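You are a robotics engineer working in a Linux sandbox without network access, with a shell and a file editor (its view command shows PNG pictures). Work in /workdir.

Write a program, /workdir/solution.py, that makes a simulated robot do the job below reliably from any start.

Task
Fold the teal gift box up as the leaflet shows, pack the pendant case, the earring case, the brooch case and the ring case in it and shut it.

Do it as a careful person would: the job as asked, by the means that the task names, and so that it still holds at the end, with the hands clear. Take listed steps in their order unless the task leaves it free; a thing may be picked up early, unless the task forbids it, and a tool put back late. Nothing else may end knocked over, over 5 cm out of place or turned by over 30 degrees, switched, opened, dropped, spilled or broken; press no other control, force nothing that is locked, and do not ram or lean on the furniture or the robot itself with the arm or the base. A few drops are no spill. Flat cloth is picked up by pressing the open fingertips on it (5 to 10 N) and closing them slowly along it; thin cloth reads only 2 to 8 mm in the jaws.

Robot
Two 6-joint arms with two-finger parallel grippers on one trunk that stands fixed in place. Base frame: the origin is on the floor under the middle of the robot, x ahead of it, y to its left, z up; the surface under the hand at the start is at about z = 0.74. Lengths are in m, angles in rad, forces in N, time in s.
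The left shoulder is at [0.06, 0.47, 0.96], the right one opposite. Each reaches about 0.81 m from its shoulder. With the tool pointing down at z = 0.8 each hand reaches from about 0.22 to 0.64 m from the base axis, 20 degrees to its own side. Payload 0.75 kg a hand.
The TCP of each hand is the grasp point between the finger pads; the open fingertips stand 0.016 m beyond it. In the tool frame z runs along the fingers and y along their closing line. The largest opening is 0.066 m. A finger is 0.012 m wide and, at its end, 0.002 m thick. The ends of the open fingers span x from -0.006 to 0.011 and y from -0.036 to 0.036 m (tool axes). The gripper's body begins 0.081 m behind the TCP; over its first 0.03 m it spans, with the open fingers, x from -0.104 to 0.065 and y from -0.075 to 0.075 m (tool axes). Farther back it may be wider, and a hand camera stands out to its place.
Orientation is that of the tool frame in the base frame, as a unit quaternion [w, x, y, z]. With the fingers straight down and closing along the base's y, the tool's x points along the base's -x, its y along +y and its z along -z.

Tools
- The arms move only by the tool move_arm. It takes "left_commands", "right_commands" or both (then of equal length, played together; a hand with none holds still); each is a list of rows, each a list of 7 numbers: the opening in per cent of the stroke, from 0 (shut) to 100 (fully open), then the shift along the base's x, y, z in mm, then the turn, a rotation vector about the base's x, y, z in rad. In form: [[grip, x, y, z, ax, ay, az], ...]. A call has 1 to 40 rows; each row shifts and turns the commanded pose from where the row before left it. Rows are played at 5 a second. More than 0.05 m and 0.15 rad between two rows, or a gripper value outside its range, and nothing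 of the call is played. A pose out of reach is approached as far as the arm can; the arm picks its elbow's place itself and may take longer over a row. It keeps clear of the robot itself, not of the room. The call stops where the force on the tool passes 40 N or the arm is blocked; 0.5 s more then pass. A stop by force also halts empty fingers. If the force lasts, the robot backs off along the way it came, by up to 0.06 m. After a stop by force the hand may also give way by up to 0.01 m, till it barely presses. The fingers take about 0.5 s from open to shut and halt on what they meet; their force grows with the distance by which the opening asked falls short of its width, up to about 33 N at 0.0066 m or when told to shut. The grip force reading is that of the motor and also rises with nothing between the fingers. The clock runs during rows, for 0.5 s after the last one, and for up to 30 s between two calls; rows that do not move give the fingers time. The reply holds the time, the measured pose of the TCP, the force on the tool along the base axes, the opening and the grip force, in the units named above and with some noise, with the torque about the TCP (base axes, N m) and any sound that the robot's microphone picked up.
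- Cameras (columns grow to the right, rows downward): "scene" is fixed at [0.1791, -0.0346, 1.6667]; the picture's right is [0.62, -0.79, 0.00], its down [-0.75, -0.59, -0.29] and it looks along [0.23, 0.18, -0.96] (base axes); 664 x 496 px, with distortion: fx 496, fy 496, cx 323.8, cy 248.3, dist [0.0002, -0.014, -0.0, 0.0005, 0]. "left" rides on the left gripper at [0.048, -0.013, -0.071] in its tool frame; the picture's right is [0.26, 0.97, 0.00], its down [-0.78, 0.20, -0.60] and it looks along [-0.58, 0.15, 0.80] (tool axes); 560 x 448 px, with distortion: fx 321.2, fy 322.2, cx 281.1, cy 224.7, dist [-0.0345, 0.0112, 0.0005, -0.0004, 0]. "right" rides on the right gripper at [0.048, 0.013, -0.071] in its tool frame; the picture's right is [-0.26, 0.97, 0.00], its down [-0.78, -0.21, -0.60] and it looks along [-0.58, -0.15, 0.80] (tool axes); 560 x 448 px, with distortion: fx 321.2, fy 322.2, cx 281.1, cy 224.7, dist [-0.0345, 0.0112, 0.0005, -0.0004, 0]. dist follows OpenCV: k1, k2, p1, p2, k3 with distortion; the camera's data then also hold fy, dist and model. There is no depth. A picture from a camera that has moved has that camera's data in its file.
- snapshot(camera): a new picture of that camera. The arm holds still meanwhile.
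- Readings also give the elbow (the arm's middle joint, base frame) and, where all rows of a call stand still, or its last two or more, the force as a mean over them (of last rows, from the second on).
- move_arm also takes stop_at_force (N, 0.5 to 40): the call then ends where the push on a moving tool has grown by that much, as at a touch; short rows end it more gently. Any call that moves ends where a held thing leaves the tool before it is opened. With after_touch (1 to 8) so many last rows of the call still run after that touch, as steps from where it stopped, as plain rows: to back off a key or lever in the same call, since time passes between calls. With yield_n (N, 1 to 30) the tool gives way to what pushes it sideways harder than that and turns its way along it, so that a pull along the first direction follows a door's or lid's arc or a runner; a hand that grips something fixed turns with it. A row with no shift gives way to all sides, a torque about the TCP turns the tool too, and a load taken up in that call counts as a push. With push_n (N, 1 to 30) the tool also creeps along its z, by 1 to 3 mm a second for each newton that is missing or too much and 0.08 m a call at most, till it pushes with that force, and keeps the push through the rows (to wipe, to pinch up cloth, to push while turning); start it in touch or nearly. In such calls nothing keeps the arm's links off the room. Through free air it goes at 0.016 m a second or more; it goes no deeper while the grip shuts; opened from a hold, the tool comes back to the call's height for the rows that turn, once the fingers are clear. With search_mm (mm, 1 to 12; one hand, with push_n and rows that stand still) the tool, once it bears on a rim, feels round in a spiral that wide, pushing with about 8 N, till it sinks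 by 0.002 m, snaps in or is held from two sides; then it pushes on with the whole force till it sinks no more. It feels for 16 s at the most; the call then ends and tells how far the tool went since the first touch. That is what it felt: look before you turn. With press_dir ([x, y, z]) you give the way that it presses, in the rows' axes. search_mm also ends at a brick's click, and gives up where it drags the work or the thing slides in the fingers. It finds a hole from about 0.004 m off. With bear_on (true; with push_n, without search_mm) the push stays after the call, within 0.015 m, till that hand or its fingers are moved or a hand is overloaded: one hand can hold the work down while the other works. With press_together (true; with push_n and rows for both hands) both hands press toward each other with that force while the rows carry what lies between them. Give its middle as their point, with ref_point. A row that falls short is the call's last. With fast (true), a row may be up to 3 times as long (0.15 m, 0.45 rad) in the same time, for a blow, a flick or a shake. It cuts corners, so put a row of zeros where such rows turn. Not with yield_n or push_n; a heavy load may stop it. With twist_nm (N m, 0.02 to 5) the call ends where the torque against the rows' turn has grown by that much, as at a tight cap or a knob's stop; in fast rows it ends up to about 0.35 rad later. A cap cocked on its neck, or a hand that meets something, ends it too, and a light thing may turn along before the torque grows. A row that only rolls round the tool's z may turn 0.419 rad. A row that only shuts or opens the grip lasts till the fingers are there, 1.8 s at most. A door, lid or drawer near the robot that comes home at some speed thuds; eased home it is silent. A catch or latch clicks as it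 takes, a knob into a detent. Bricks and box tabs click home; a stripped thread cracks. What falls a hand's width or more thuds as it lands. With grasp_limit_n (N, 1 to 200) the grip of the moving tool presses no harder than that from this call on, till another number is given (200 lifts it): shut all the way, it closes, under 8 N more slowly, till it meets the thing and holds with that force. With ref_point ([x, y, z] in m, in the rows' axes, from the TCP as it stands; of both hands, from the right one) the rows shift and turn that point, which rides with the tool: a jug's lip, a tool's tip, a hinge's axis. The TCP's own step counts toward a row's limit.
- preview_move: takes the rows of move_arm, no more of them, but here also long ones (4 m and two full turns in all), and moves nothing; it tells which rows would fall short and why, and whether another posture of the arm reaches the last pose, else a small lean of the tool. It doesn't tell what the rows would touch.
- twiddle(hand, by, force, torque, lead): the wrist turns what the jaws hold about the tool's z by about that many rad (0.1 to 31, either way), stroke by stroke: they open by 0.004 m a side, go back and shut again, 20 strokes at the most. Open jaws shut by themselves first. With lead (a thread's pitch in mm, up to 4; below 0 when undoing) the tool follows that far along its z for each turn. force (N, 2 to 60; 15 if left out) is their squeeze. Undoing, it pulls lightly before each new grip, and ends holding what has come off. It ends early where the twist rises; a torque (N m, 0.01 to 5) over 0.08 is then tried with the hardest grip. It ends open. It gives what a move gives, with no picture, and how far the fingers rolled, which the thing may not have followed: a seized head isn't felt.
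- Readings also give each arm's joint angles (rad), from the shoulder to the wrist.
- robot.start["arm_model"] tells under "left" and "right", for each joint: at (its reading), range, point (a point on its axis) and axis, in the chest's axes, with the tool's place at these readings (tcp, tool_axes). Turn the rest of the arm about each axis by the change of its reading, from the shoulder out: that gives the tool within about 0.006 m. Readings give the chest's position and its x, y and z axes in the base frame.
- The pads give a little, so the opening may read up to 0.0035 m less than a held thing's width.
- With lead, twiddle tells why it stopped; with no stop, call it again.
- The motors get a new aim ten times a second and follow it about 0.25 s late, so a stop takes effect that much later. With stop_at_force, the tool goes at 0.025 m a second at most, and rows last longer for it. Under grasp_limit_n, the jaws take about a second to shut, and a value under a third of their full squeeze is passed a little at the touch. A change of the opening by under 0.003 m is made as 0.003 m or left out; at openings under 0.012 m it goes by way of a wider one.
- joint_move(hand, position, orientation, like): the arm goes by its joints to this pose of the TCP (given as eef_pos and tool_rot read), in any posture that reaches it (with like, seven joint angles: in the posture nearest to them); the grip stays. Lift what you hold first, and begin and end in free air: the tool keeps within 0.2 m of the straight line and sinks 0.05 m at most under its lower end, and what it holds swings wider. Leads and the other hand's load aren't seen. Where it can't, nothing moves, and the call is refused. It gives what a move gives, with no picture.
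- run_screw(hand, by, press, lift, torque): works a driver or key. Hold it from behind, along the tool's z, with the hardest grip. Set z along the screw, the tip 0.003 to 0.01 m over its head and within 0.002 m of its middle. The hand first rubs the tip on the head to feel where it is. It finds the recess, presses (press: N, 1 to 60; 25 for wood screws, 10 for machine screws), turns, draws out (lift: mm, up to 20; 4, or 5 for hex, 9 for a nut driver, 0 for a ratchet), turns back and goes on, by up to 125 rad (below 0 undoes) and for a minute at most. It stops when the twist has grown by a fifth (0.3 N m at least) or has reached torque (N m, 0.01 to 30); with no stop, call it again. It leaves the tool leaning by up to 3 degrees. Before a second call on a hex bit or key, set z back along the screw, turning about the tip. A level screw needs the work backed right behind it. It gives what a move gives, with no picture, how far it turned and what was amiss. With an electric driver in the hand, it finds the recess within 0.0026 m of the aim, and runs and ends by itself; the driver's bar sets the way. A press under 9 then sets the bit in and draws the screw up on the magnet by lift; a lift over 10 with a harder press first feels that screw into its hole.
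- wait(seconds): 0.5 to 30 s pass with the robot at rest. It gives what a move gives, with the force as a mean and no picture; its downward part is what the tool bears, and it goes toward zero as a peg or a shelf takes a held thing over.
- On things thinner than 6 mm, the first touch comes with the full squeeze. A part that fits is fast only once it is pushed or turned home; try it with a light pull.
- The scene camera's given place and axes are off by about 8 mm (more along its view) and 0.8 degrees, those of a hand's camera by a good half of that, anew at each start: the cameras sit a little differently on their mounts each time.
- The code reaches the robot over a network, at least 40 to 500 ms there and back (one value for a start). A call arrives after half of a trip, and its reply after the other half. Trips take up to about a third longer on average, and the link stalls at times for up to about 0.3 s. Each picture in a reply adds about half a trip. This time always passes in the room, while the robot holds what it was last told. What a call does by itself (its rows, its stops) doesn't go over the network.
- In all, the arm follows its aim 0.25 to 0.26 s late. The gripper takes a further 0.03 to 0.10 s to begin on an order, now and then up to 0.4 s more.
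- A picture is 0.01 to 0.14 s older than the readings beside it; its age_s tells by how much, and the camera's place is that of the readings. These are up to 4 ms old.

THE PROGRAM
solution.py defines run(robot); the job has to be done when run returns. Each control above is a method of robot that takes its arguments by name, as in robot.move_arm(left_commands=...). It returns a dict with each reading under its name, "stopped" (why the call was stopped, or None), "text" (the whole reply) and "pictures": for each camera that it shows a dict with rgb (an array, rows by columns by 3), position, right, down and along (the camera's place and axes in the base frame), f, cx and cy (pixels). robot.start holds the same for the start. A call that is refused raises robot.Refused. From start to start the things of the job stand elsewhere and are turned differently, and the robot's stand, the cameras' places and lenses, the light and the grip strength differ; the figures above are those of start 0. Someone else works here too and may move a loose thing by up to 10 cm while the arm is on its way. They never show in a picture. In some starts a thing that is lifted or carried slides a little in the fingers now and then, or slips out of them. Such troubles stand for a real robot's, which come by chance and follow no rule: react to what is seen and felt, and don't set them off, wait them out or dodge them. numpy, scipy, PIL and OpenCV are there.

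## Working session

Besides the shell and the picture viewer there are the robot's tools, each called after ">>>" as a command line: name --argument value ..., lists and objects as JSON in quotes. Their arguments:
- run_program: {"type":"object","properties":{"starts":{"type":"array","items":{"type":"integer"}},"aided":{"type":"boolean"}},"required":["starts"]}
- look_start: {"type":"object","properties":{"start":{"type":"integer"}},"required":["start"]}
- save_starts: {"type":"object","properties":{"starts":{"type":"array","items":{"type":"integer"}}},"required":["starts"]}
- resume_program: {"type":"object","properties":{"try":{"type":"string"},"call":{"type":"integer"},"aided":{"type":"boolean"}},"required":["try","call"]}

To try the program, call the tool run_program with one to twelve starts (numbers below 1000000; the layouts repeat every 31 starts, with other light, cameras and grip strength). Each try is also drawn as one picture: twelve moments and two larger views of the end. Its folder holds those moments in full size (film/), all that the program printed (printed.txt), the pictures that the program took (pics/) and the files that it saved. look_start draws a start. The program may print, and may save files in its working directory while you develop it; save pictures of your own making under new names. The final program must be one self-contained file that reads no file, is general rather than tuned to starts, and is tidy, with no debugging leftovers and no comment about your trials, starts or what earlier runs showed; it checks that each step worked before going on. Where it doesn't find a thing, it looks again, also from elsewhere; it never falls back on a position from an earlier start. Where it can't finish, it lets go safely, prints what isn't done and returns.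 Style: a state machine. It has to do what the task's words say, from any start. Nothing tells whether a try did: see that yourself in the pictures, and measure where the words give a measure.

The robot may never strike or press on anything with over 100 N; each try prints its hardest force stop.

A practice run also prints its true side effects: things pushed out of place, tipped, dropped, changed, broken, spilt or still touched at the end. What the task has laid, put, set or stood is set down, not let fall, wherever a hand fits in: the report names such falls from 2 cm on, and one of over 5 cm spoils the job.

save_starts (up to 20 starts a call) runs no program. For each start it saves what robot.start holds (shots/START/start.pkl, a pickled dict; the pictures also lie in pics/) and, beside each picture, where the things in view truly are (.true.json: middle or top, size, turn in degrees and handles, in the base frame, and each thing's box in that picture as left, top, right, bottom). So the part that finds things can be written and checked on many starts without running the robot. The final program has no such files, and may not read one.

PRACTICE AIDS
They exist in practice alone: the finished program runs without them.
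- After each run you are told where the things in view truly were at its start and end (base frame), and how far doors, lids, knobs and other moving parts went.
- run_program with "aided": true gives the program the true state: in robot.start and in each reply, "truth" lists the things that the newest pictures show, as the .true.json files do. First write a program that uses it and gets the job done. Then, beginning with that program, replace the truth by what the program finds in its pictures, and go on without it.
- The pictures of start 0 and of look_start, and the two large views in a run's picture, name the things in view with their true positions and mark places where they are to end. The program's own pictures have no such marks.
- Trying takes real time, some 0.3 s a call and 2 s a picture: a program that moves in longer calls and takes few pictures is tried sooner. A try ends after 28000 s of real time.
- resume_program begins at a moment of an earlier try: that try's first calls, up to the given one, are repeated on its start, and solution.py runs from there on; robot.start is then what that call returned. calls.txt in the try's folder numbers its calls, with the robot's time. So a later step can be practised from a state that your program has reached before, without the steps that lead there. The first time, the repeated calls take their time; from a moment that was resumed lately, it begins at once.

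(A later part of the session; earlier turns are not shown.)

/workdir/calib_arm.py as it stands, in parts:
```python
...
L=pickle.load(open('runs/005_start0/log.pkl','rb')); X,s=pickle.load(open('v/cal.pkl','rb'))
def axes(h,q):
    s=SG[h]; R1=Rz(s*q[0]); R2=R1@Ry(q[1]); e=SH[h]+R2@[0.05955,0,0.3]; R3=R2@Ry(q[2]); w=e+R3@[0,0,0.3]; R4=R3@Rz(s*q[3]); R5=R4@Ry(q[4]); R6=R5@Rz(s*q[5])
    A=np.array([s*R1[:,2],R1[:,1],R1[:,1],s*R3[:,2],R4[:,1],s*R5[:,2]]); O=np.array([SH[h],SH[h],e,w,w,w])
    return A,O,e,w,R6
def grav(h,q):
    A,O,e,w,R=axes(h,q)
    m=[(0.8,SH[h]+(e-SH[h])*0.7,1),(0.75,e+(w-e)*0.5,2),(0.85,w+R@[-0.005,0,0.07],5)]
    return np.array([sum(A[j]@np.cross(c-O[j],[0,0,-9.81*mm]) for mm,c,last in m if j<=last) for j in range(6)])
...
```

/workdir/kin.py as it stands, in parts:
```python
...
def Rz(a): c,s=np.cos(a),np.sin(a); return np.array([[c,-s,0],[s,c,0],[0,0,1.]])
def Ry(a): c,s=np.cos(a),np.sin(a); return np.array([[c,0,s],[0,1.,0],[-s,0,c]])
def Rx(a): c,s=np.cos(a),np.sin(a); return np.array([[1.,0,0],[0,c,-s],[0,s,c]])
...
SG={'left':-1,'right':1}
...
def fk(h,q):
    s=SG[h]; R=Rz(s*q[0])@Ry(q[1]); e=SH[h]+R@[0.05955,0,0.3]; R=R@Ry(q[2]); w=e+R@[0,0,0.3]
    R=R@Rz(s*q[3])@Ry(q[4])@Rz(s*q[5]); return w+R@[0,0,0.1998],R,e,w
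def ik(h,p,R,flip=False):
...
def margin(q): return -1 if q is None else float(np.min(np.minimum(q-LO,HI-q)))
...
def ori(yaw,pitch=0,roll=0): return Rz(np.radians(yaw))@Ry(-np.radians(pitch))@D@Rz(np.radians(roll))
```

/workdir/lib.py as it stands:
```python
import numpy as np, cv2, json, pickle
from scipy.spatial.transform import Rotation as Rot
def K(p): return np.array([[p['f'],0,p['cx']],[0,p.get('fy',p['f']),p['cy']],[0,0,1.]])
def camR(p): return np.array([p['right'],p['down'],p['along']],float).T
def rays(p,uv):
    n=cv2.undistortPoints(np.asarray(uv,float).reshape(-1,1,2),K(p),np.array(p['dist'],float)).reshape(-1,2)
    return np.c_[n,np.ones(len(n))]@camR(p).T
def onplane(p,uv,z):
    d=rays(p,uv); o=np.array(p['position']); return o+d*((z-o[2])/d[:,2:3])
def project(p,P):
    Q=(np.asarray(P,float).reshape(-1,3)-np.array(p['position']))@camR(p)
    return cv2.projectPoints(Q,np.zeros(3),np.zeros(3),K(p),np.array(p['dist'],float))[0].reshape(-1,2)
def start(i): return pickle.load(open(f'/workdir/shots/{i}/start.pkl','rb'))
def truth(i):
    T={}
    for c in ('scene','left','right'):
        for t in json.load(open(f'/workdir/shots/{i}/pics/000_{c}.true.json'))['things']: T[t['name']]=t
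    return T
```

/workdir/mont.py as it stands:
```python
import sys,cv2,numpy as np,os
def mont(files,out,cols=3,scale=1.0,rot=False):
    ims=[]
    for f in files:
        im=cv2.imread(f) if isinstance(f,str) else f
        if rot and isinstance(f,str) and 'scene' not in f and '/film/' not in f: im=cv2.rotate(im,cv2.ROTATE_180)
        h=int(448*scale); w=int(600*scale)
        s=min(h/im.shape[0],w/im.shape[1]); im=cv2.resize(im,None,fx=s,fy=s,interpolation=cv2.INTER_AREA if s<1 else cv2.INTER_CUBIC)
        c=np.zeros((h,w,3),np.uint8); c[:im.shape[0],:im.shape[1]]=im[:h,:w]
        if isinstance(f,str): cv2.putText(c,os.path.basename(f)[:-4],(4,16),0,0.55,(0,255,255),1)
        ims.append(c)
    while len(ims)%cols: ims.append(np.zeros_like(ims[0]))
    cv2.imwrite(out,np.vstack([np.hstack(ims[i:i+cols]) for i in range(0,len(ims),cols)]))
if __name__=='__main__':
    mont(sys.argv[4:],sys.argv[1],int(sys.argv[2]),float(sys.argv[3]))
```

```bash
cd /workdir; grep -vE "^(left_|right_|chest|l cmd)" runs/006_start0/log.txt | cut -c1-700; python3 -c "
from lib import *; from kin import *
np.set_printoptions(precision=1,suppress=True,linewidth=200,formatter={'float':lambda x:'%6.1f'%x})
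for c,r in pickle.load(open('runs/006_start0/T.pkl','rb')):
    q=np.delete(r['left_joint angles'],2); print(r['clock'],c*1000,np.array(r['left_eef_pos'])*1000,((ik('left',c,ori(0,0))-q)*1000)[[0,1,2,4]],np.array(r['left_ft_force']),r['stopped'] or '')
from mont import *; import glob
mont(sorted(glob.glob('runs/006_start0/pics/*t.png'))[2:],'v/a.png',4,0.8)
"
```

```text
{'stopped': None, 'text': 'every row is in reach', 'every row is in reach': '', 'truth': [{'name': 'teal gift box', 'centre': [0.368, 0.236, 0.741], 'size': [0.173, 0.133, 0.003], 'yaw': -91.0, 'tilt': 0, 'foot_top_z': [0.74, 0.743]}, {'name': 'pendant case', 'centre': [0.354, -0.055, 0.752], 'size': [0.054, 0.04, 0.017], 'yaw': -20.0, 'tilt': 0, 'foot_top_z': [0.744, 0.761]}, {'name': 'teal gift box inside', 'top': [0.369, 0.236, 0.743], 'size': [0.146, 0.096], 'yaw': -91.0}, {'name': 'earring case', 'centre': [0.428, -0.088, 0.752], 'size': [0.046, 0.036, 0.017], 'yaw': -30.0, 'tilt': 0, 'foot_top_z': [0.744, 0.761]}, {'name': 'brooch case', 'centre': [0.386, 0.018, 0.752], 'size': [0.05, 
jm 1.4 [  3.1438   2.3261 -18.1451  -0.      -1.5884   1.1438] [-3.9  4.8 -3.9]
clock: 1.4
{'stopped': None, 'text': 'left hand would fall short: row 2 (row 2: the arm is stretched; short by 0.324 m and 0.0 rad; no clear posture reaches the last pose from here)', 'left hand would fall short': 'row 2 (row 2: the arm is stretched; short by 0.324 m and 0.0 rad; no clear posture reaches the last pose from here)', 'truth': [{'name': 'teal gift box', 'centre': [0.368, 0.236, 0.741], 'size': [0.173, 0.133, 0.003], 'yaw': -91.0, 'tilt': 0, 'foot_top_z': [0.74, 0.743]}, {'name': 'pendant case', 'centre': [0.354, -0.055, 0.752], 'size': [0.054, 0.04, 0.017], 'yaw': -20.0, 'tilt': 0, 'foot_top_z': [0.744, 0.761]}, {'name': 'teal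 gift box inside', 'top': [0.369, 0.236, 0.743], 'size': [0.146,
jm 13.4 [  3.6266  -0.5869 -22.4672  -2.       7.6468   5.6266] [-2.1  4.6 -6.6]
jm 16.3 [-2.0126 -5.7611  6.2034 11.2843 -6.2987 -2.6535] [-1.3  1.1 -1.8]
jm 28.0 [  2.2969 -32.1463   4.927   -5.      -0.188    9.2969] [ 2.1  1.8 -7.8]
jm 30.1 [ -1.1456 -42.238    5.2007  -3.      -6.37     7.8544] [ -4.8   2.7 -16.4]
31.2 [ 380.0  200.0  816.0] [ 376.3  202.2  803.2] [  -1.1  -34.1    5.7   -7.0] [   3.7   -3.1   -1.7] 
32.2 [ 380.0  200.0  812.0] [ 377.9  201.8  802.9] [   0.9  -25.8    6.1   -8.6] [   3.1   -2.9   -0.1] 
33.2 [ 380.0  200.0  808.0] [ 378.8  201.9  801.8] [   2.9  -17.5    3.2   -7.2] [   2.0   -2.3    0.6] 
34.2 [ 380.0  200.0  804.0] [ 379.7  201.1  801.3] [   2.9   -9.0    3.2   -4.6] [   2.0   -1.6    1.1] 
35.2 [ 380.0  200.0  800.0] [ 380.0  200.8  799.7] [   2.9   -2.5    2.1   -5.0] [   0.4   -1.4    1.9] 
36.2 [ 380.0  200.0  796.0] [ 380.2  201.0  795.0] [   2.9   -1.8   -0.3   -1.3] [   1.2   -1.3    2.1] 
37.3 [ 380.0  200.0  792.0] [ 380.0  201.0  790.4] [   2.9   -4.0    0.2    0.4] [   1.4   -1.2    2.5] 
38.3 [ 380.0  200.0  788.0] [ 379.6  201.1  785.7] [   2.9   -5.2    1.5   -2.7] [   0.7   -0.6    2.1] 
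39.3 [ 380.0  200.0  792.0] [ 379.2  201.6  785.4] [   2.9  -16.0    0.2    5.4] [   0.3   -1.6    0.0] 
40.3 [ 380.0  200.0  796.0] [ 377.8  202.9  785.3] [   2.9  -24.8   -1.3    7.7] [   0.4   -0.8   -1.0] 
41.4 [ 380.0  200.0  800.0] [ 376.0  204.5  785.2] [   2.9  -33.5   -4.9    6.0] [   1.4   -1.3   -1.4] 
42.4 [ 380.0  200.0  804.0] [ 374.2  205.8  785.6] [   2.9  -40.0   -6.8    5.4] [   1.7   -2.1   -3.4] 
43.4 [ 380.0  200.0  808.0] [ 373.7  206.1  788.8] [   2.9  -41.5   -8.8    6.8] [   1.9   -0.8   -2.9] 
44.4 [ 380.0  200.0  812.0] [ 373.6  206.3  792.5] [   2.9  -41.8  -10.9    9.4] [   2.0   -2.9   -3.4] 
45.4 [ 380.0  200.0  816.0] [ 372.9  206.8  796.9] [   2.9  -39.1  -13.3    7.0] [   2.4   -1.5   -2.5] 
46.4 [ 380.0  200.0  820.0] [ 372.4  207.1  800.0] [   2.9  -40.2  -15.8    7.6] [   0.6   -0.8   -3.3] 
47.4 [ 380.0  200.0  824.0] [ 372.1  207.2  804.5] [   2.9  -38.3  -16.5    7.4] [   1.2   -1.2   -3.6] 
48.4 [ 380.0  200.0  828.0] [ 371.3  208.1  807.2] [   2.9  -39.2  -19.4    6.1] [  -0.6   -0.1   -3.5] 
49.4 [ 380.0  200.0  828.0] [ 371.6  207.8  807.7] [   2.9  -39.2  -18.4    4.1] [  -0.6    1.1   -3.7] 
50.4 [ 380.0  200.0  828.0] [ 371.9  207.5  808.1] [   2.9  -39.2  -18.4    4.1] [   0.0   -0.3   -3.4] 
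51.4 [ 380.0  200.0  828.0] [ 372.2  207.3  808.5] [   2.9  -37.2  -16.4    4.1] [  -0.7   -0.5   -3.3] 
52.5 [ 383.0  200.0  828.0] [ 375.2  206.0  810.8] [   0.3  -31.2  -17.9    7.6] [  -1.8    1.7   -1.9] 
53.5 [ 386.0  200.0  828.0] [ 378.9  204.9  813.7] [  -1.3  -25.1  -16.5    5.2] [  -1.8    1.5   -2.2] 
54.5 [ 389.0  200.0  828.0] [ 382.9  204.4  816.3] [  -0.8  -19.0  -17.2    5.8] [  -3.3    2.5   -0.6] 
55.5 [ 392.0  200.0  828.0] [ 386.3  203.5  819.4] [   0.8  -12.9  -14.0    2.5] [  -3.4    2.1   -0.6] 
56.5 [ 395.0  200.0  828.0] [ 389.3  202.1  821.4] [  -2.6   -6.7  -15.9    5.2] [  -4.1    3.3    0.6] 
57.5 [ 398.0  200.0  828.0] [ 392.1  202.9  822.9] [  -1.0   -0.4  -19.9    6.0] [  -5.0    3.9    0.4] 
58.5 [ 395.0  200.0  828.0] [ 392.3  202.8  823.0] [   3.4   -6.7   -8.9    1.2] [  -2.0    1.8    0.3] 
59.5 [ 392.0  200.0  828.0] [ 391.0  201.0  822.9] [   1.8  -12.9    2.0   -3.5] [   3.1   -0.6    0.5] 
60.5 [ 389.0  200.0  828.0] [ 387.8  200.6  821.1] [   1.2  -19.0    5.8   -4.2] [   2.4   -1.7    0.9] 
61.5 [ 386.0  200.0  828.0] [ 384.1  200.7  819.0] [   0.7  -25.1    7.5   -5.8] [   3.2   -2.2   -0.3] 
62.5 [ 383.0  200.0  828.0] [ 382.0  201.2  817.2] [   1.3  -31.2   10.1   -6.4] [   4.3   -2.6   -1.2] 
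63.6 [ 380.0  200.0  828.0] [ 376.9  202.5  813.6] [   0.9  -37.2    4.6   -2.9] [   4.8   -3.1   -1.3] 
64.6 [ 380.0  203.0  828.0] [ 375.4  204.1  812.1] [  -2.6  -42.2    6.4   -6.6] [   4.7   -5.1   -1.6] 
65.6 [ 380.0  206.0  828.0] [ 373.9  208.4  811.5] [  -3.2  -40.2    1.1   -3.3] [   4.8   -4.0   -2.2] 
66.6 [ 380.0  209.0  828.0] [ 375.5  210.6  811.9] [  -1.8  -43.1    7.7   -7.0] [   3.7   -4.2   -2.5] 
67.7 [ 380.0  212.0  828.0] [ 375.9  214.3  812.5] [  -0.5  -41.0    6.2   -8.6] [   5.1   -5.1   -2.7] 
68.7 [ 380.0  215.0  828.0] [ 375.2  217.4  812.2] [  -1.2  -40.9    3.6   -7.1] [   5.1   -3.5   -2.1] 
69.7 [ 380.0  212.0  828.0] [ 374.8  217.1  812.2] [   3.5  -36.0   -4.8   -1.6] [   2.5   -1.6   -1.9] 
70.7 [ 380.0  209.0  828.0] [ 373.7  215.5  812.6] [   3.2  -31.1  -13.3    2.0] [  -1.1    0.2   -2.0] 
71.7 [ 380.0  206.0  828.0] [ 374.3  212.7  814.1] [   5.8  -26.2  -15.9    3.7] [  -1.8    2.1   -1.2] 
72.7 [ 380.0  203.0  828.0] [ 374.7  208.7  816.2] [   4.4  -21.2  -14.6    2.4] [  -2.2    1.8   -0.8] 
73.7 [ 380.0  200.0  828.0] [ 375.1  206.1  817.8] [   4.9  -14.2  -16.4    4.1] [  -3.1    0.9   -0.3] 
74.9 [ 380.0  200.0  798.0] [ 380.0  201.3  798.0] [   4.9    0.9   -1.1   -5.2] [   1.9   -1.1    1.9] 
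76.3 [ 380.0  200.0  793.0] [ 379.6  201.5  791.5] [   2.9   -4.2    0.8   -6.0] [  -0.1    0.3    2.5] 
77.7 [ 380.0  200.0  788.0] [ 379.3  201.1  785.9] [   2.9   -5.2    2.5   -5.7] [  -0.7    1.0    2.2] 
79.2 [ 380.0  200.0  783.0] [ 379.5  200.9  782.3] [   2.9   -2.9    3.9  -10.3] [   0.2    0.9    2.1] 
80.6 [ 380.0  200.0  778.0] [ 380.1  200.4  777.6] [   2.9   -3.6    4.0   -6.8] [   0.3   -0.1    2.5] 
82.0 [ 380.0  200.0  773.0] [ 379.7  199.7  773.7] [   0.9   -1.0    4.8   -8.2] [   1.0   -0.9    1.9] 
83.4 [ 380.0  200.0  768.0] [ 379.4  199.8  767.6] [   0.9   -3.4    3.4   -6.4] [   0.5    0.0    0.8] 
84.8 [ 380.0  200.0  763.0] [ 379.3  200.3  762.1] [   0.9   -3.6    3.7   -6.5] [   0.0   -0.5    2.1] 
86.2 [ 380.0  200.0  758.0] [ 379.4  200.0  758.4] [   0.9   -0.7    1.7   -8.4] [   1.1    1.0    6.5] 
87.6 [ 380.0  200.0  753.0] [ 380.0  199.4  758.3] [   0.9   11.4    1.4  -14.2] [  -3.0    2.8   19.2] 
89.0 [ 380.0  200.0  748.0] [ 380.6  199.2  758.4] [   0.9   23.6    0.9  -22.9] [  -7.3    4.7   24.9] 
90.5 [ 380.0  200.0  743.0] [ 382.2  197.9  758.1] [   0.9   35.9    0.1  -24.4] [  -8.9    7.7   33.4] 
91.8 [ 380.0  200.0  738.0] [ 382.5  196.9  758.8] [   0.9   50.4   -1.0  -31.8] [  -1.1    0.4    1.5] stopped in row 3 (left hand): the force on the tool passed its limit at 40 N (the readings are from after the stop); the commanded pose is now the measured one
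93.2 [ 380.0  200.0  733.0] [ 384.2  196.6  758.8] [   0.9   62.9   -2.3  -34.0] [  -0.2    2.0    2.5] 
94.6 [ 380.0  200.0  728.0] [ 385.4  196.0  758.5] [   0.9   73.6   -4.0  -38.1] [  -4.1    4.3   13.4] 
96.1 [ 380.0  200.0  723.0] [ 386.2  194.6  758.5] [   0.9   86.4   -5.8  -40.9] [  -7.1    6.2   21.0] 
97.5 [ 380.0  200.0  718.0] [ 387.1  194.0  758.5] [   0.9   99.3   -8.0  -47.7] [  -8.1    7.9   26.2] 
98.9 [ 380.0  200.0  728.0] [ 387.0  194.1  758.7] [   0.9   73.6   -2.0  -30.1] [  -3.1    3.1    9.3] 
100.4 [ 380.0  200.0  738.0] [ 383.5  197.0  758.6] [   0.9   48.4    1.0  -29.8] [   0.7   -0.1   -0.8] 
101.8 [ 380.0  200.0  748.0] [ 379.5  200.1  758.7] [   0.9   23.6    4.9  -32.9] [   1.7   -0.8   -3.9] 
103.2 [ 380.0  200.0  758.0] [ 379.8  199.9  768.1] [   0.9   22.3    3.7  -30.4] [   3.5   -2.4   -3.1] 
104.7 [ 380.0  200.0  768.0] [ 379.0  200.4  777.4] [   0.9   19.6    3.4  -31.4] [   2.5   -1.9   -4.3] 
106.0 [ 380.0  200.0  778.0] [ 378.8  200.5  787.4] [  -1.1   22.4    2.0  -30.8] [   2.2   -1.6   -3.7] 
107.5 [ 380.0  200.0  788.0] [ 377.0  201.5  796.6] [  -1.1   20.8    1.5  -33.7] [   0.6   -0.5   -3.9] 
108.9 [ 380.0  200.0  798.0] [ 378.2  200.7  805.2] [  -1.1   12.9    9.9  -38.2] [   0.4    0.0   -4.0] 
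```

View /workdir/v/a.png

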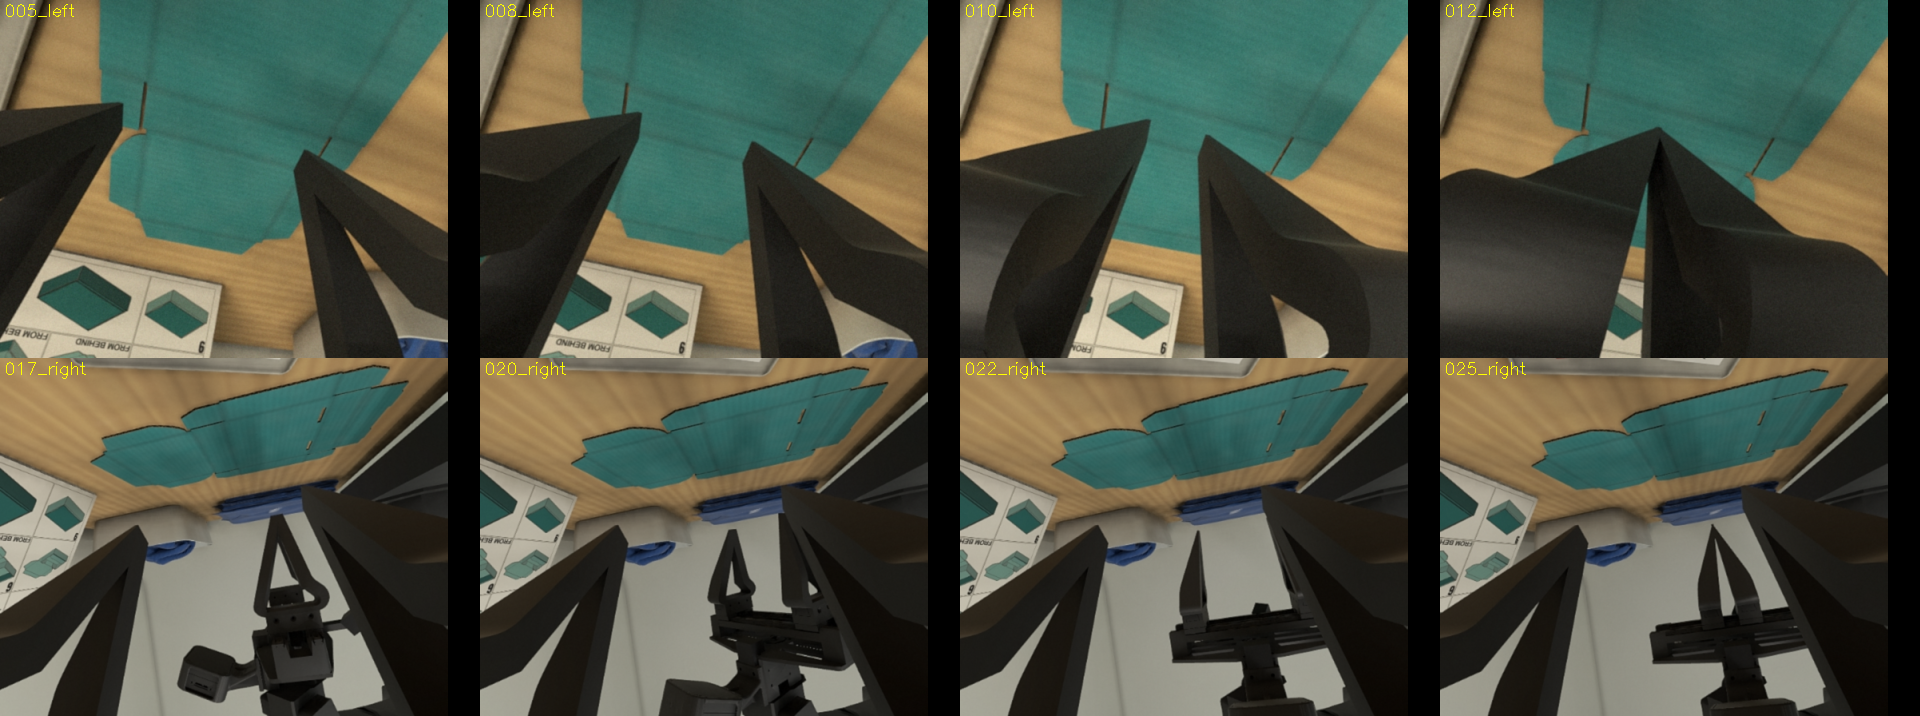

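```bash
cd /workdir; cat > t.py <<'E'
def R2q(R):
    q=Rot.from_matrix(R).as_quat(); return [float(q[3]),float(q[0]),float(q[1]),float(q[2])]
def run(robot):
    rng=np.random.default_rng(int(robot.start['left_eef_pos'][0]*1e4)); T=[]
    Q={}
    def mv(tg,n,still=0):
        kw={}
        for h,q1 in tg.items():
            rows=[]; p0,R0=fk(h,Q[h])[:2]
            for t in np.linspace(0,1,n+1)[1:]:
                p,R=fk(h,Q[h]+(q1-Q[h])*t)[:2]; rows.append([100,*((p-p0)*1000),*Rot.from_matrix(R@R0.T).as_rotvec()]); p0,R0=p,R
            kw[h+'_commands']=rows+[[100,0,0,0,0,0,0]]*still
        r=robot.move_arm(**kw)
        for h,q1 in tg.items():
            T.append((h,Q[h],q1,n,still,{k:v for k,v in r.items() if k!='truth'})); Q[h]=q1
    for k in range(10):
        for h in ('left','right'):
            s=-SG[h]
            while True:
                p=np.array([rng.uniform(0.27,0.56),s*rng.uniform(0.12,0.35),rng.uniform(0.86,0.9)]); R=Rz(rng.uniform(-1,1)-s*0.6)@Rx(rng.uniform(-0.5,0.5))@Ry(rng.uniform(-0.7,0.3))@D
                q=ik(h,p,R)
                if margin(q)>0.4 and q[4]>0.4: break
            try: robot.joint_move(hand=h,position=list(map(float,p)),orientation=R2q(R),like=[float(x) for x in np.insert(q,2,0)]); Q[h]=q
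            except robot.Refused as e: print(e)
        base=dict(Q); sg={h:rng.choice([-1,1],6) for h in Q}
        for j,(n,still) in enumerate([(4,0),(4,0),(10,0),(10,0),(2,0),(2,3)]):
            mv({h:base[h]+sg[h]*0.04*(-1)**j*np.array([1,1,1,1.5,1.5,1.5]) for h in Q},n,still)
    pickle.dump(T,open('T.pkl','wb'))
E
cat kin.py dev0.py t.py > solution.py
```

```text
(no output)
```

>>> run_program --starts '[1,2,33]'

```text
start 1: the program crashed; ended at 13 s after 7 calls; force stops 0; side effects: none; picture: runs/007_start1/film.png
truly, at the start (base frame, m): teal gift box middle [0.368, 0.103, 0.741], turned -71.0 degrees; pendant case middle [0.398, -0.228, 0.752], turned 25.0 degrees; teal gift box inside top [0.369, 0.104, 0.743], turned -71.0 degrees; earring case middle [0.474, -0.198, 0.752], turned 15.0 degrees; brooch case middle [0.369, -0.154, 0.752], turned 18.0 degrees; ring case middle [0.445, -0.124, 0.752], turned 29.0 degrees; teal gift box front wall middle [0.286, 0.075, 0.741], turned to -0.0 degrees (shut 90.0, open 0.0); teal gift box wall top middle [0.264, 0.067, 0.741], turned to -0.0 degrees (shut 90.0, open 0.0); teal gift box inner wall middle [0.242, 0.06, 0.741], turned to 0.0 degrees (shut 90.0, open 0.0); teal gift box right front ear middle [0.319, -0.026, 0.741], turned to -0.0 degrees (shut 90.0, open 0.0); order tray middle [0.42, -0.176, 0.744], turned 21.0 degrees; teal gift box right side middle [0.403, 0.003, 0.741], turned to 0.0 degrees (shut 90.0, open 0.0); teal gift box left front ear middle [0.25, 0.175, 0.741], turned to -0.0 degrees (shut 90.0, open 0.0); teal gift box left side middle [0.333, 0.204, 0.741], turned to 0.0 degrees (shut 90.0, open 0.0); teal gift box back wall middle [0.45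, 0.132, 0.741], turned to -0.0 degrees (shut 90.0, open 0.0); teal gift box right back ear middle [0.484, 0.031, 0.741], turned to 0.0 degrees (shut 90.0, open 0.0)
truly, at the end (base frame, m): teal gift box middle [0.368, 0.103, 0.741], turned -71.0 degrees; pendant case middle [0.398, -0.228, 0.752], turned 25.0 degrees; teal gift box inside top [0.369, 0.104, 0.743], turned -71.0 degrees; earring case middle [0.474, -0.198, 0.752], turned 15.0 degrees; brooch case middle [0.369, -0.154, 0.752], turned 18.0 degrees; ring case middle [0.445, -0.124, 0.752], turned 29.0 degrees; teal gift box left lid wing middle [0.498, 0.251, 0.741], turned to 0.0 degrees (shut 90.0, open 0.0); order tray middle [0.42, -0.176, 0.744], turned 21.0 degrees; teal gift box left back ear middle [0.414, 0.232, 0.741], turned to 0.0 degrees (shut 90.0, open 0.0); teal gift box lid middle [0.527, 0.158, 0.741], turned to -0.0 degrees (shut 90.0, open 0.0); teal gift box left side middle [0.333, 0.204, 0.741], turned to 0.0 degrees (shut 90.0, open 0.0); teal gift box back wall middle [0.45, 0.132, 0.741], turned to -0.0 degrees (shut 90.0, open 0.0); polishing cloth middle [0.458, -0.447, 0.756], its own corners [[0.374, -0.413, 0.741], [0.354, -0.495, 0.742], [0.524, -0.445, 0.741], [0.495, -0.322, 0.741]], 32% lying open; teal gift box lid flap middle [0.6, 0.183, 0.741], turned to 0.0 degrees (shut 90.0, open 0.0); teal gift box right front ear middle [0.319, -0.026, 0.741], turned to -0.0 degrees (shut 90.0, open 0.0); teal gift box left front ear middle [0.25, 0.175, 0.741], turned to -0.0 degrees (shut 90.0, open 0.0)
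truly, parts that move: teal gift box front wall turns from 90 (shut) to 0 (open) degrees: -0 at the start, -0 to -0 on the way, -0 at the end; teal gift box wall top turns from 90 (shut) to 0 (open) degrees: -0 at the start, -0 to -0 on the way, -0 at the end; teal gift box inner wall turns from 90 (shut) to 0 (open) degrees: 0 at the start, 0 to 0 on the way, 0 at the end; teal gift box right front ear turns from 90 (shut) to 0 (open) degrees: -0 at the start, -0 to -0 on the way, -0 at the end; teal gift box right side turns from 90 (shut) to 0 (open) degrees: 0 at the start, 0 to 0 on the way, 0 at the end; teal gift box left front ear turns from 90 (shut) to 0 (open) degrees: -0 at the start, -0 to -0 on the way, -0 at the end; teal gift box left side turns from 90 (shut) to 0 (open) degrees: 0 at the start, 0 to 0 on the way, 0 at the end; teal gift box back wall turns from 90 (shut) to 0 (open) degrees: -0 at the start, -0 to -0 on the way, -0 at the end
Traceback (most recent call last):
  File "solution.py", line 83, in run
    mv({h:base[h]+sg[h]*0.04*(-1)**j*np.array([1,1,1,1.5,1.5,1.5]) for h in Q},n,still)
    ~~^^^^^^^^^^^^^^^^^^^^^^^^^^^^^^^^^^^^^^^^^^^^^^^^^^^^^^^^^^^^^^^^^^^^^^^^^^^^^^^^^
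  File "solution.py", line 69, in mv
    r=robot.move_arm(**kw)
Refused: row 1 steps farther than a row can; nothing moved

start 2: the program crashed; ended at 42 s after 23 calls; force stops 0; side effects: none; picture: runs/007_start2/film.png
truly, at the start (base frame, m): teal gift box middle [0.445, 0.179, 0.741], turned -28.0 degrees; pendant case middle [0.348, -0.122, 0.752], turned -72.0 degrees; teal gift box inside top [0.446, 0.18, 0.743], turned -28.0 degrees; earring case middle [0.368, -0.201, 0.752], turned -82.0 degrees; brooch case middle [0.426, -0.102, 0.752], turned -79.0 degrees; ring case middle [0.446, -0.182, 0.752], turned -68.0 degrees; order tray middle [0.397, -0.151, 0.744], turned -76.0 degrees; teal gift box left front ear middle [0.31, 0.15, 0.741], turned to -0.0 degrees (shut 90.0, open 0.0); teal gift box left side middle [0.351, 0.228, 0.741], turned to 0.0 degrees (shut 90.0, open 0.0); teal gift box front wall middle [0.405, 0.102, 0.741], turned to -0.0 degrees (shut 90.0, open 0.0); teal gift box wall top middle [0.394, 0.081, 0.741], turned to -0.0 degrees (shut 90.0, open 0.0); teal gift box inner wall middle [0.383, 0.061, 0.741], turned to 0.0 degrees (shut 90.0, open 0.0); teal gift box left back ear middle [0.391, 0.304, 0.741], turned to 0.0 degrees (shut 90.0, open 0.0); teal gift box back wall middle [0.485, 0.255, 0.741], turned to -0.0 degrees (shut 90.0, open 0.0); teal gift box right front ear middle [0.498, 0.051, 0.741], turned to -0.0 degrees (shut 90.0, open 0.0); teal gift box right side middle [0.539, 0.129, 0.741], turned to 0.0 degrees (shut 90.0, open 0.0)
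truly, at the end (base frame, m): teal gift box middle [0.445, 0.179, 0.741], turned -28.0 degrees; pendant case middle [0.348, -0.122, 0.752], turned -72.0 degrees; teal gift box inside top [0.446, 0.18, 0.743], turned -28.0 degrees; earring case middle [0.368, -0.201, 0.752], turned -82.0 degrees; brooch case middle [0.426, -0.102, 0.752], turned -79.0 degrees; ring case middle [0.446, -0.182, 0.752], turned -68.0 degrees; teal gift box left back ear middle [0.391, 0.304, 0.741], turned to 0.0 degrees (shut 90.0, open 0.0); teal gift box left lid wing middle [0.439, 0.375, 0.741], turned to 0.0 degrees (shut 90.0, open 0.0); order tray middle [0.397, -0.151, 0.744], turned -76.0 degrees; teal gift box back wall middle [0.485, 0.255, 0.741], turned to -0.0 degrees (shut 90.0, open 0.0); teal gift box left side middle [0.351, 0.228, 0.741], turned to 0.0 degrees (shut 90.0, open 0.0); teal gift box lid middle [0.523, 0.328, 0.741], turned to 0.0 degrees (shut 90.0, open 0.0); teal gift box lid flap middle [0.559, 0.396, 0.741], turned to 0.0 degrees (shut 90.0, open 0.0); teal gift box left front ear middle [0.31, 0.15, 0.741], turned to -0.0 degrees (shut 90.0, open 0.0); teal gift box right back ear middle [0.579, 0.205, 0.741], turned to 0.0 degrees (shut 90.0, open 0.0); teal gift box right lid wing middle [0.61, 0.285, 0.741], turned to 0.0 degrees (shut 90.0, open 0.0)
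truly, parts that move: teal gift box left front ear turns from 90 (shut) to 0 (open) degrees: -0 at the start, -0 to -0 on the way, -0 at the end; teal gift box left side turns from 90 (shut) to 0 (open) degrees: 0 at the start, 0 to 0 on the way, 0 at the end; teal gift box front wall turns from 90 (shut) to 0 (open) degrees: -0 at the start, -0 to -0 on the way, -0 at the end; teal gift box wall top turns from 90 (shut) to 0 (open) degrees: -0 at the start, -0 to -0 on the way, -0 at the end; teal gift box inner wall turns from 90 (shut) to 0 (open) degrees: 0 at the start, 0 to 0 on the way, 0 at the end; teal gift box left back ear turns from 90 (shut) to 0 (open) degrees: 0 at the start, 0 to 0 on the way, 0 at the end; teal gift box back wall turns from 90 (shut) to 0 (open) degrees: -0 at the start, -0 to -0 on the way, -0 at the end; teal gift box right front ear turns from 90 (shut) to 0 (open) degrees: -0 at the start, -0 to -0 on the way, -0 at the end
Traceback (most recent call last):
  File "solution.py", line 83, in run
    mv({h:base[h]+sg[h]*0.04*(-1)**j*np.array([1,1,1,1.5,1.5,1.5]) for h in Q},n,still)
    ~~^^^^^^^^^^^^^^^^^^^^^^^^^^^^^^^^^^^^^^^^^^^^^^^^^^^^^^^^^^^^^^^^^^^^^^^^^^^^^^^^^
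  File "solution.py", line 69, in mv
    r=robot.move_arm(**kw)
Refused: row 1 steps farther than a row can; nothing moved

start 33: the program crashed; ended at 12 s after 7 calls; force stops 0; side effects: none; picture: runs/007_start33/film.png
truly, at the start (base frame, m): teal gift box middle [0.445, 0.179, 0.741], turned -28.0 degrees; pendant case middle [0.348, -0.122, 0.752], turned -72.0 degrees; teal gift box inside top [0.446, 0.18, 0.743], turned -28.0 degrees; earring case middle [0.368, -0.201, 0.752], turned -82.0 degrees; brooch case middle [0.426, -0.102, 0.752], turned -79.0 degrees; ring case middle [0.446, -0.182, 0.752], turned -68.0 degrees; teal gift box left front ear middle [0.31, 0.15, 0.741], turned to -0.0 degrees (shut 90.0, open 0.0); teal gift box inner wall middle [0.383, 0.061, 0.741], turned to 0.0 degrees (shut 90.0, open 0.0); teal gift box wall top middle [0.394, 0.081, 0.741], turned to -0.0 degrees (shut 90.0, open 0.0); teal gift box front wall middle [0.405, 0.102, 0.741], turned to -0.0 degrees (shut 90.0, open 0.0); teal gift box left side middle [0.35, 0.228, 0.741], turned to 0.0 degrees (shut 90.0, open 0.0); order tray middle [0.397, -0.151, 0.744], turned -76.0 degrees; teal gift box right front ear middle [0.498, 0.051, 0.741], turned to -0.0 degrees (shut 90.0, open 0.0); teal gift box right side middle [0.539, 0.129, 0.741], turned to 0.0 degrees (shut 90.0, open 0.0); teal gift box left back ear middle [0.391, 0.304, 0.741], turned to 0.0 degrees (shut 90.0, open 0.0); teal gift box back wall middle [0.485, 0.256, 0.741], turned to -0.0 degrees (shut 90.0, open 0.0)
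truly, at the end (base frame, m): teal gift box middle [0.445, 0.179, 0.741], turned -28.0 degrees; pendant case middle [0.348, -0.122, 0.752], turned -72.0 degrees; teal gift box inside top [0.446, 0.18, 0.743], turned -28.0 degrees; earring case middle [0.368, -0.201, 0.752], turned -82.0 degrees; brooch case middle [0.426, -0.102, 0.752], turned -79.0 degrees; ring case middle [0.446, -0.182, 0.752], turned -68.0 degrees; teal gift box left side middle [0.35, 0.228, 0.741], turned to 0.0 degrees (shut 90.0, open 0.0); teal gift box front wall middle [0.405, 0.102, 0.741], turned to -0.0 degrees (shut 90.0, open 0.0); teal gift box left front ear middle [0.31, 0.15, 0.741], turned to -0.0 degrees (shut 90.0, open 0.0); teal gift box wall top middle [0.394, 0.081, 0.741], turned to -0.0 degrees (shut 90.0, open 0.0); teal gift box back wall middle [0.485, 0.256, 0.741], turned to -0.0 degrees (shut 90.0, open 0.0); teal gift box left back ear middle [0.391, 0.304, 0.741], turned to 0.0 degrees (shut 90.0, open 0.0); teal gift box inner wall middle [0.383, 0.061, 0.741], turned to 0.0 degrees (shut 90.0, open 0.0); teal gift box right side middle [0.539, 0.129, 0.741], turned to 0.0 degrees (shut 90.0, open 0.0); teal gift box right front ear middle [0.498, 0.051, 0.741], turned to -0.0 degrees (shut 90.0, open 0.0); order tray middle [0.397, -0.151, 0.744], turned -76.0 degrees
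truly, parts that move: teal gift box left front ear turns from 90 (shut) to 0 (open) degrees: -0 at the start, -0 to -0 on the way, -0 at the end; teal gift box inner wall turns from 90 (shut) to 0 (open) degrees: 0 at the start, 0 to 0 on the way, 0 at the end; teal gift box wall top turns from 90 (shut) to 0 (open) degrees: -0 at the start, -0 to -0 on the way, -0 at the end; teal gift box front wall turns from 90 (shut) to 0 (open) degrees: -0 at the start, -0 to -0 on the way, -0 at the end; teal gift box left side turns from 90 (shut) to 0 (open) degrees: 0 at the start, 0 to 0 on the way, 0 at the end; teal gift box right front ear turns from 90 (shut) to 0 (open) degrees: -0 at the start, -0 to -0 on the way, -0 at the end; teal gift box right side turns from 90 (shut) to 0 (open) degrees: 0 at the start, 0 to 0 on the way, 0 at the end; teal gift box left back ear turns from 90 (shut) to 0 (open) degrees: 0 at the start, 0 to 0 on the way, 0 at the end
Traceback (most recent call last):
  File "solution.py", line 83, in run
    mv({h:base[h]+sg[h]*0.04*(-1)**j*np.array([1,1,1,1.5,1.5,1.5]) for h in Q},n,still)
    ~~^^^^^^^^^^^^^^^^^^^^^^^^^^^^^^^^^^^^^^^^^^^^^^^^^^^^^^^^^^^^^^^^^^^^^^^^^^^^^^^^^
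  File "solution.py", line 69, in mv
    r=robot.move_arm(**kw)
Refused: row 1 steps farther than a row can; nothing moved
```

```bash
cd /workdir; ls runs
```

```text
003_start0
004_start0
005_start0
006_start0
007_start1
007_start2
007_start33
```

```bash
cd /workdir; sed -i 's/(2,0),(2,3)/(4,3),(4,3)/' t.py; cat kin.py dev0.py t.py > solution.py
```

```text
(no output)
```

>>> run_program --starts '[1,33]' --aided true

```text
start 1: the program ran to its end; ended at 173 s after 80 calls; force stops 0; side effects: none; picture: runs/008_start1/film.png
truly, at the start (base frame, m): teal gift box middle [0.368, 0.103, 0.741], turned -71.0 degrees; pendant case middle [0.398, -0.228, 0.752], turned 25.0 degrees; teal gift box inside top [0.369, 0.104, 0.743], turned -71.0 degrees; earring case middle [0.474, -0.198, 0.752], turned 15.0 degrees; brooch case middle [0.369, -0.154, 0.752], turned 18.0 degrees; ring case middle [0.445, -0.124, 0.752], turned 29.0 degrees; teal gift box front wall middle [0.286, 0.075, 0.741], turned to -0.0 degrees (shut 90.0, open 0.0); teal gift box wall top middle [0.264, 0.067, 0.741], turned to -0.0 degrees (shut 90.0, open 0.0); teal gift box inner wall middle [0.242, 0.06, 0.741], turned to 0.0 degrees (shut 90.0, open 0.0); teal gift box right front ear middle [0.319, -0.026, 0.741], turned to -0.0 degrees (shut 90.0, open 0.0); order tray middle [0.42, -0.176, 0.744], turned 21.0 degrees; teal gift box right side middle [0.403, 0.003, 0.741], turned to 0.0 degrees (shut 90.0, open 0.0); teal gift box left front ear middle [0.25, 0.175, 0.741], turned to -0.0 degrees (shut 90.0, open 0.0); teal gift box left side middle [0.333, 0.204, 0.741], turned to 0.0 degrees (shut 90.0, open 0.0); teal gift box back wall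 middle [0.45, 0.132, 0.741], turned to -0.0 degrees (shut 90.0, open 0.0); teal gift box right back ear middle [0.484, 0.031, 0.741], turned to 0.0 degrees (shut 90.0, open 0.0)
truly, at the end (base frame, m): teal gift box middle [0.368, 0.103, 0.741], turned -71.0 degrees; pendant case middle [0.398, -0.228, 0.752], turned 25.0 degrees; teal gift box inside top [0.369, 0.104, 0.743], turned -71.0 degrees; earring case middle [0.474, -0.198, 0.752], turned 15.0 degrees; brooch case middle [0.369, -0.154, 0.752], turned 18.0 degrees; ring case middle [0.445, -0.124, 0.752], turned 29.0 degrees; teal gift box left side middle [0.333, 0.204, 0.741], turned to 0.0 degrees (shut 90.0, open 0.0); teal gift box left back ear middle [0.414, 0.232, 0.741], turned to 0.0 degrees (shut 90.0, open 0.0); teal gift box left front ear middle [0.25, 0.175, 0.741], turned to -0.0 degrees (shut 90.0, open 0.0); order tray middle [0.42, -0.176, 0.744], turned 21.0 degrees; teal gift box left lid wing middle [0.498, 0.251, 0.741], turned to 0.0 degrees (shut 90.0, open 0.0); teal gift box back wall middle [0.45, 0.132, 0.741], turned to -0.0 degrees (shut 90.0, open 0.0); teal gift box right front ear middle [0.319, -0.026, 0.741], turned to -0.0 degrees (shut 90.0, open 0.0); teal gift box front wall middle [0.286, 0.075, 0.741], turned to -0.0 degrees (shut 90.0, open 0.0); teal gift box wall top middle [0.264, 0.067, 0.741], turned to -0.0 degrees (shut 90.0, open 0.0); teal gift box lid middle [0.527, 0.158, 0.741], turned to -0.0 degrees (shut 90.0, open 0.0)
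truly, parts that move: teal gift box front wall turns from 90 (shut) to 0 (open) degrees: -0 at the start, -0 to -0 on the way, -0 at the end; teal gift box wall top turns from 90 (shut) to 0 (open) degrees: -0 at the start, -0 to -0 on the way, -0 at the end; teal gift box inner wall turns from 90 (shut) to 0 (open) degrees: 0 at the start, 0 to 0 on the way, 0 at the end; teal gift box right front ear turns from 90 (shut) to 0 (open) degrees: -0 at the start, -0 to -0 on the way, -0 at the end; teal gift box right side turns from 90 (shut) to 0 (open) degrees: 0 at the start, 0 to 0 on the way, 0 at the end; teal gift box left front ear turns from 90 (shut) to 0 (open) degrees: -0 at the start, -0 to -0 on the way, -0 at the end; teal gift box left side turns from 90 (shut) to 0 (open) degrees: 0 at the start, 0 to 0 on the way, 0 at the end; teal gift box back wall turns from 90 (shut) to 0 (open) degrees: -0 at the start, -0 to -0 on the way, -0 at the end

start 33: the program ran to its end; ended at 159 s after 80 calls; force stops 0; side effects: none; picture: runs/008_start33/film.png
truly, at the start (base frame, m): teal gift box middle [0.445, 0.179, 0.741], turned -28.0 degrees; pendant case middle [0.348, -0.122, 0.752], turned -72.0 degrees; teal gift box inside top [0.446, 0.18, 0.743], turned -28.0 degrees; earring case middle [0.368, -0.201, 0.752], turned -82.0 degrees; brooch case middle [0.426, -0.102, 0.752], turned -79.0 degrees; ring case middle [0.446, -0.182, 0.752], turned -68.0 degrees; teal gift box left front ear middle [0.31, 0.15, 0.741], turned to -0.0 degrees (shut 90.0, open 0.0); teal gift box inner wall middle [0.383, 0.061, 0.741], turned to 0.0 degrees (shut 90.0, open 0.0); teal gift box wall top middle [0.394, 0.081, 0.741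], turned to -0.0 degrees (shut 90.0, open 0.0); teal gift box front wall middle [0.405, 0.102, 0.741], turned to -0.0 degrees (shut 90.0, open 0.0); teal gift box left side middle [0.35, 0.228, 0.741], turned to 0.0 degrees (shut 90.0, open 0.0); order tray middle [0.397, -0.151, 0.744], turned -76.0 degrees; teal gift box right front ear middle [0.498, 0.051, 0.741], turned to -0.0 degrees (shut 90.0, open 0.0); teal gift box right side middle [0.539, 0.129, 0.741], turned to 0.0 degrees (shut 90.0, open 0.0); teal gift box left back ear middle [0.391, 0.304, 0.741], turned to 0.0 degrees (shut 90.0, open 0.0); teal gift box back wall middle [0.485, 0.256, 0.741], turned to -0.0 degrees (shut 90.0, open 0.0)
truly, at the end (base frame, m): teal gift box middle [0.445, 0.179, 0.741], turned -28.0 degrees; pendant case middle [0.348, -0.122, 0.752], turned -72.0 degrees; teal gift box inside top [0.446, 0.18, 0.743], turned -28.0 degrees; earring case middle [0.368, -0.201, 0.752], turned -82.0 degrees; brooch case middle [0.426, -0.102, 0.752], turned -79.0 degrees; ring case middle [0.446, -0.182, 0.752], turned -68.0 degrees; order tray middle [0.397, -0.151, 0.744], turned -76.0 degrees; teal gift box left side middle [0.35, 0.228, 0.741], turned to 0.0 degrees (shut 90.0, open 0.0); teal gift box front wall middle [0.405, 0.102, 0.741], turned to -0.0 degrees (shut 90.0, open 0.0); teal gift box left front ear middle [0.31, 0.15, 0.741], turned to -0.0 degrees (shut 90.0, open 0.0); teal gift box wall top middle [0.394, 0.081, 0.741], turned to -0.0 degrees (shut 90.0, open 0.0); teal gift box inner wall middle [0.383, 0.061, 0.741], turned to 0.0 degrees (shut 90.0, open 0.0); teal gift box back wall middle [0.485, 0.256, 0.741], turned to -0.0 degrees (shut 90.0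, open 0.0); teal gift box left back ear middle [0.391, 0.304, 0.741], turned to 0.0 degrees (shut 90.0, open 0.0); teal gift box right side middle [0.539, 0.129, 0.741], turned to 0.0 degrees (shut 90.0, open 0.0); teal gift box right front ear middle [0.498, 0.051, 0.741], turned to -0.0 degrees (shut 90.0, open 0.0)
truly, parts that move: teal gift box left front ear turns from 90 (shut) to 0 (open) degrees: -0 at the start, -0 to -0 on the way, -0 at the end; teal gift box inner wall turns from 90 (shut) to 0 (open) degrees: 0 at the start, 0 to 0 on the way, 0 at the end; teal gift box wall top turns from 90 (shut) to 0 (open) degrees: -0 at the start, -0 to -0 on the way, -0 at the end; teal gift box front wall turns from 90 (shut) to 0 (open) degrees: -0 at the start, -0 to -0 on the way, -0 at the end; teal gift box left side turns from 90 (shut) to 0 (open) degrees: 0 at the start, 0 to 0 on the way, 0 at the end; teal gift box right front ear turns from 90 (shut) to 0 (open) degrees: -0 at the start, -0 to -0 on the way, -0 at the end; teal gift box right side turns from 90 (shut) to 0 (open) degrees: 0 at the start, 0 to 0 on the way, 0 at the end; teal gift box left back ear turns from 90 (shut) to 0 (open) degrees: 0 at the start, 0 to 0 on the way, 0 at the end
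```

```bash
cd /workdir; cat > an_fric.py <<'E'
from lib import *; from kin import *
import glob
np.set_printoptions(precision=1,suppress=True,linewidth=200,formatter={'float':lambda x:'%6.1f'%x})
src=open('calib_arm.py').read(); exec(src[src.index('def axes'):src.index('data=[]')])
for f in sorted(glob.glob('runs/008*/T.pkl')):
    T=pickle.load(open(f,'rb'))
    for h in ('left','right'):
        t=[x for x in T if x[0]==h]
        e=np.array([x[2]-np.delete(x[5][h+'_joint angles'],2) for x in t])*1000; s=np.array([np.sign(x[2]-x[1]) for x in t]); g=np.array([grav(h,x[2]) for x in t]); n=np.array([x[3]+x[4] for x in t])
        print(f,h,len(t))
        for j in range(6):
            A=np.c_[np.ones(len(t)),s[:,j],g[:,j],s[:,j]*abs(g[:,j]),s[:,j]*(n==4)]
            c=np.linalg.lstsq(A,e[:,j],rcond=None)[0]; r=e[:,j]-A@c
            print('  ',j,c,'rms %.1f'%r.std(),'+ %.1f - %.1f'%(r[s[:,j]>0].std(),r[s[:,j]<0].std()),'g %.1f..%.1f'%(g[:,j].min(),g[:,j].max()))
E
python3 an_fric.py
```

```text
runs/008_start1/T.pkl left 60
   0 [   0.1    2.3    0.0    0.0    0.2] rms 1.3 + 1.3 - 1.3 g 0.0..0.0
   1 [  -5.4    7.2   -2.5    1.7    0.8] rms 2.1 + 1.7 - 2.5 g 4.2..8.9
   2 [ -12.1   13.8    2.1   -2.7    2.2] rms 3.6 + 2.2 - 4.5 g 2.8..3.8
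   3 [  -0.4    3.5  -13.7   -4.5    0.4] rms 2.8 + 2.6 - 3.0 g -0.2..0.3
   4 [  -0.4    5.5   -6.8   -7.9    1.0] rms 3.1 + 2.7 - 3.3 g -0.2..0.2
   5 [   1.2    4.4   -8.9  -21.2   -0.6] rms 3.2 + 3.2 - 3.2 g -0.0..0.0
runs/008_start1/T.pkl right 60
   0 [   0.1    2.2    0.0    0.0    0.4] rms 1.5 + 1.6 - 1.4 g 0.0..0.0
   1 [  -2.8   12.5   -2.9    1.1   -0.3] rms 1.8 + 1.3 - 2.1 g 5.2..8.7
   2 [ -12.0   14.2    2.2   -1.9    0.4] rms 2.8 + 2.5 - 3.2 g 2.5..3.6
   3 [   0.5    1.8  -15.9    3.0    1.3] rms 2.5 + 2.3 - 2.7 g -0.3..0.3
   4 [  -0.6    4.4   -8.9   -0.7    0.2] rms 3.1 + 2.7 - 3.4 g -0.2..0.2
   5 [   0.9    2.9 -115.5  -17.6    0.8] rms 3.0 + 3.6 - 2.3 g -0.0..0.0
runs/008_start33/T.pkl left 60
   0 [  -0.7    2.7    0.0    0.0    0.8] rms 2.2 + 2.2 - 2.2 g 0.0..0.0
   1 [  -2.0    8.4   -2.9    1.3    0.2] rms 2.0 + 2.1 - 2.0 g 1.6..8.2
   2 [   5.5    9.7   -3.4   -1.2   -0.8] rms 2.8 + 3.1 - 2.4 g 2.5..3.3
   3 [  -0.1    3.1  -14.8    0.1    0.9] rms 3.2 + 2.6 - 3.8 g -0.3..0.2
   4 [  -1.0    5.9   -5.5   -3.7    1.1] rms 3.4 + 3.4 - 3.3 g -0.2..0.3
   5 [   0.4    6.6   -8.6 -145.2   -0.5] rms 4.4 + 4.1 - 4.6 g -0.0..0.0
runs/008_start33/T.pkl right 60
   0 [  -0.9    2.9    0.0    0.0    0.3] rms 1.8 + 1.5 - 2.1 g 0.0..0.0
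   1 [  -2.5   12.5   -3.0    1.1   -0.6] rms 2.4 + 2.7 - 2.2 g 3.6..8.9
   2 [   3.3    8.7   -2.4   -0.7    0.0] rms 3.8 + 3.2 - 4.3 g 2.5..3.6
   3 [   0.2    3.5  -25.2   -5.5    0.6] rms 2.7 + 2.9 - 2.5 g -0.3..0.0
   4 [  -1.2    4.4   -5.4    1.9    1.3] rms 3.6 + 3.5 - 3.6 g -0.2..0.2
   5 [   0.2    3.9 -160.5   58.4   -0.5] rms 3.4 + 3.8 - 3.1 g -0.0..0.0
```

```bash
cd /workdir; python3 -c "
import cv2,numpy as np
def crop(f,x,y,w,h,s,g=0.55):
    im=cv2.imread('runs/006_start0/pics/'+f)[y:y+h,x:x+w]; im=(255*(im/255.)**g).astype(np.uint8)
    return cv2.resize(im,None,fx=s,fy=s,interpolation=cv2.INTER_CUBIC)
a=np.hstack([crop('017_right.png',280,180,160,200,3),crop('022_right.png',230,190,160,200,3),crop('025_right.png',260,190,160,200,3)])
b=np.hstack([crop('005_left.png',100,110,80,70,6),crop('005_left.png',345,170,80,70,6),crop('012_left.png',235,145,80,70,6)])
cv2.imwrite('v/a.png',np.vstack([a,b]))"
```

```text
(no output)
```

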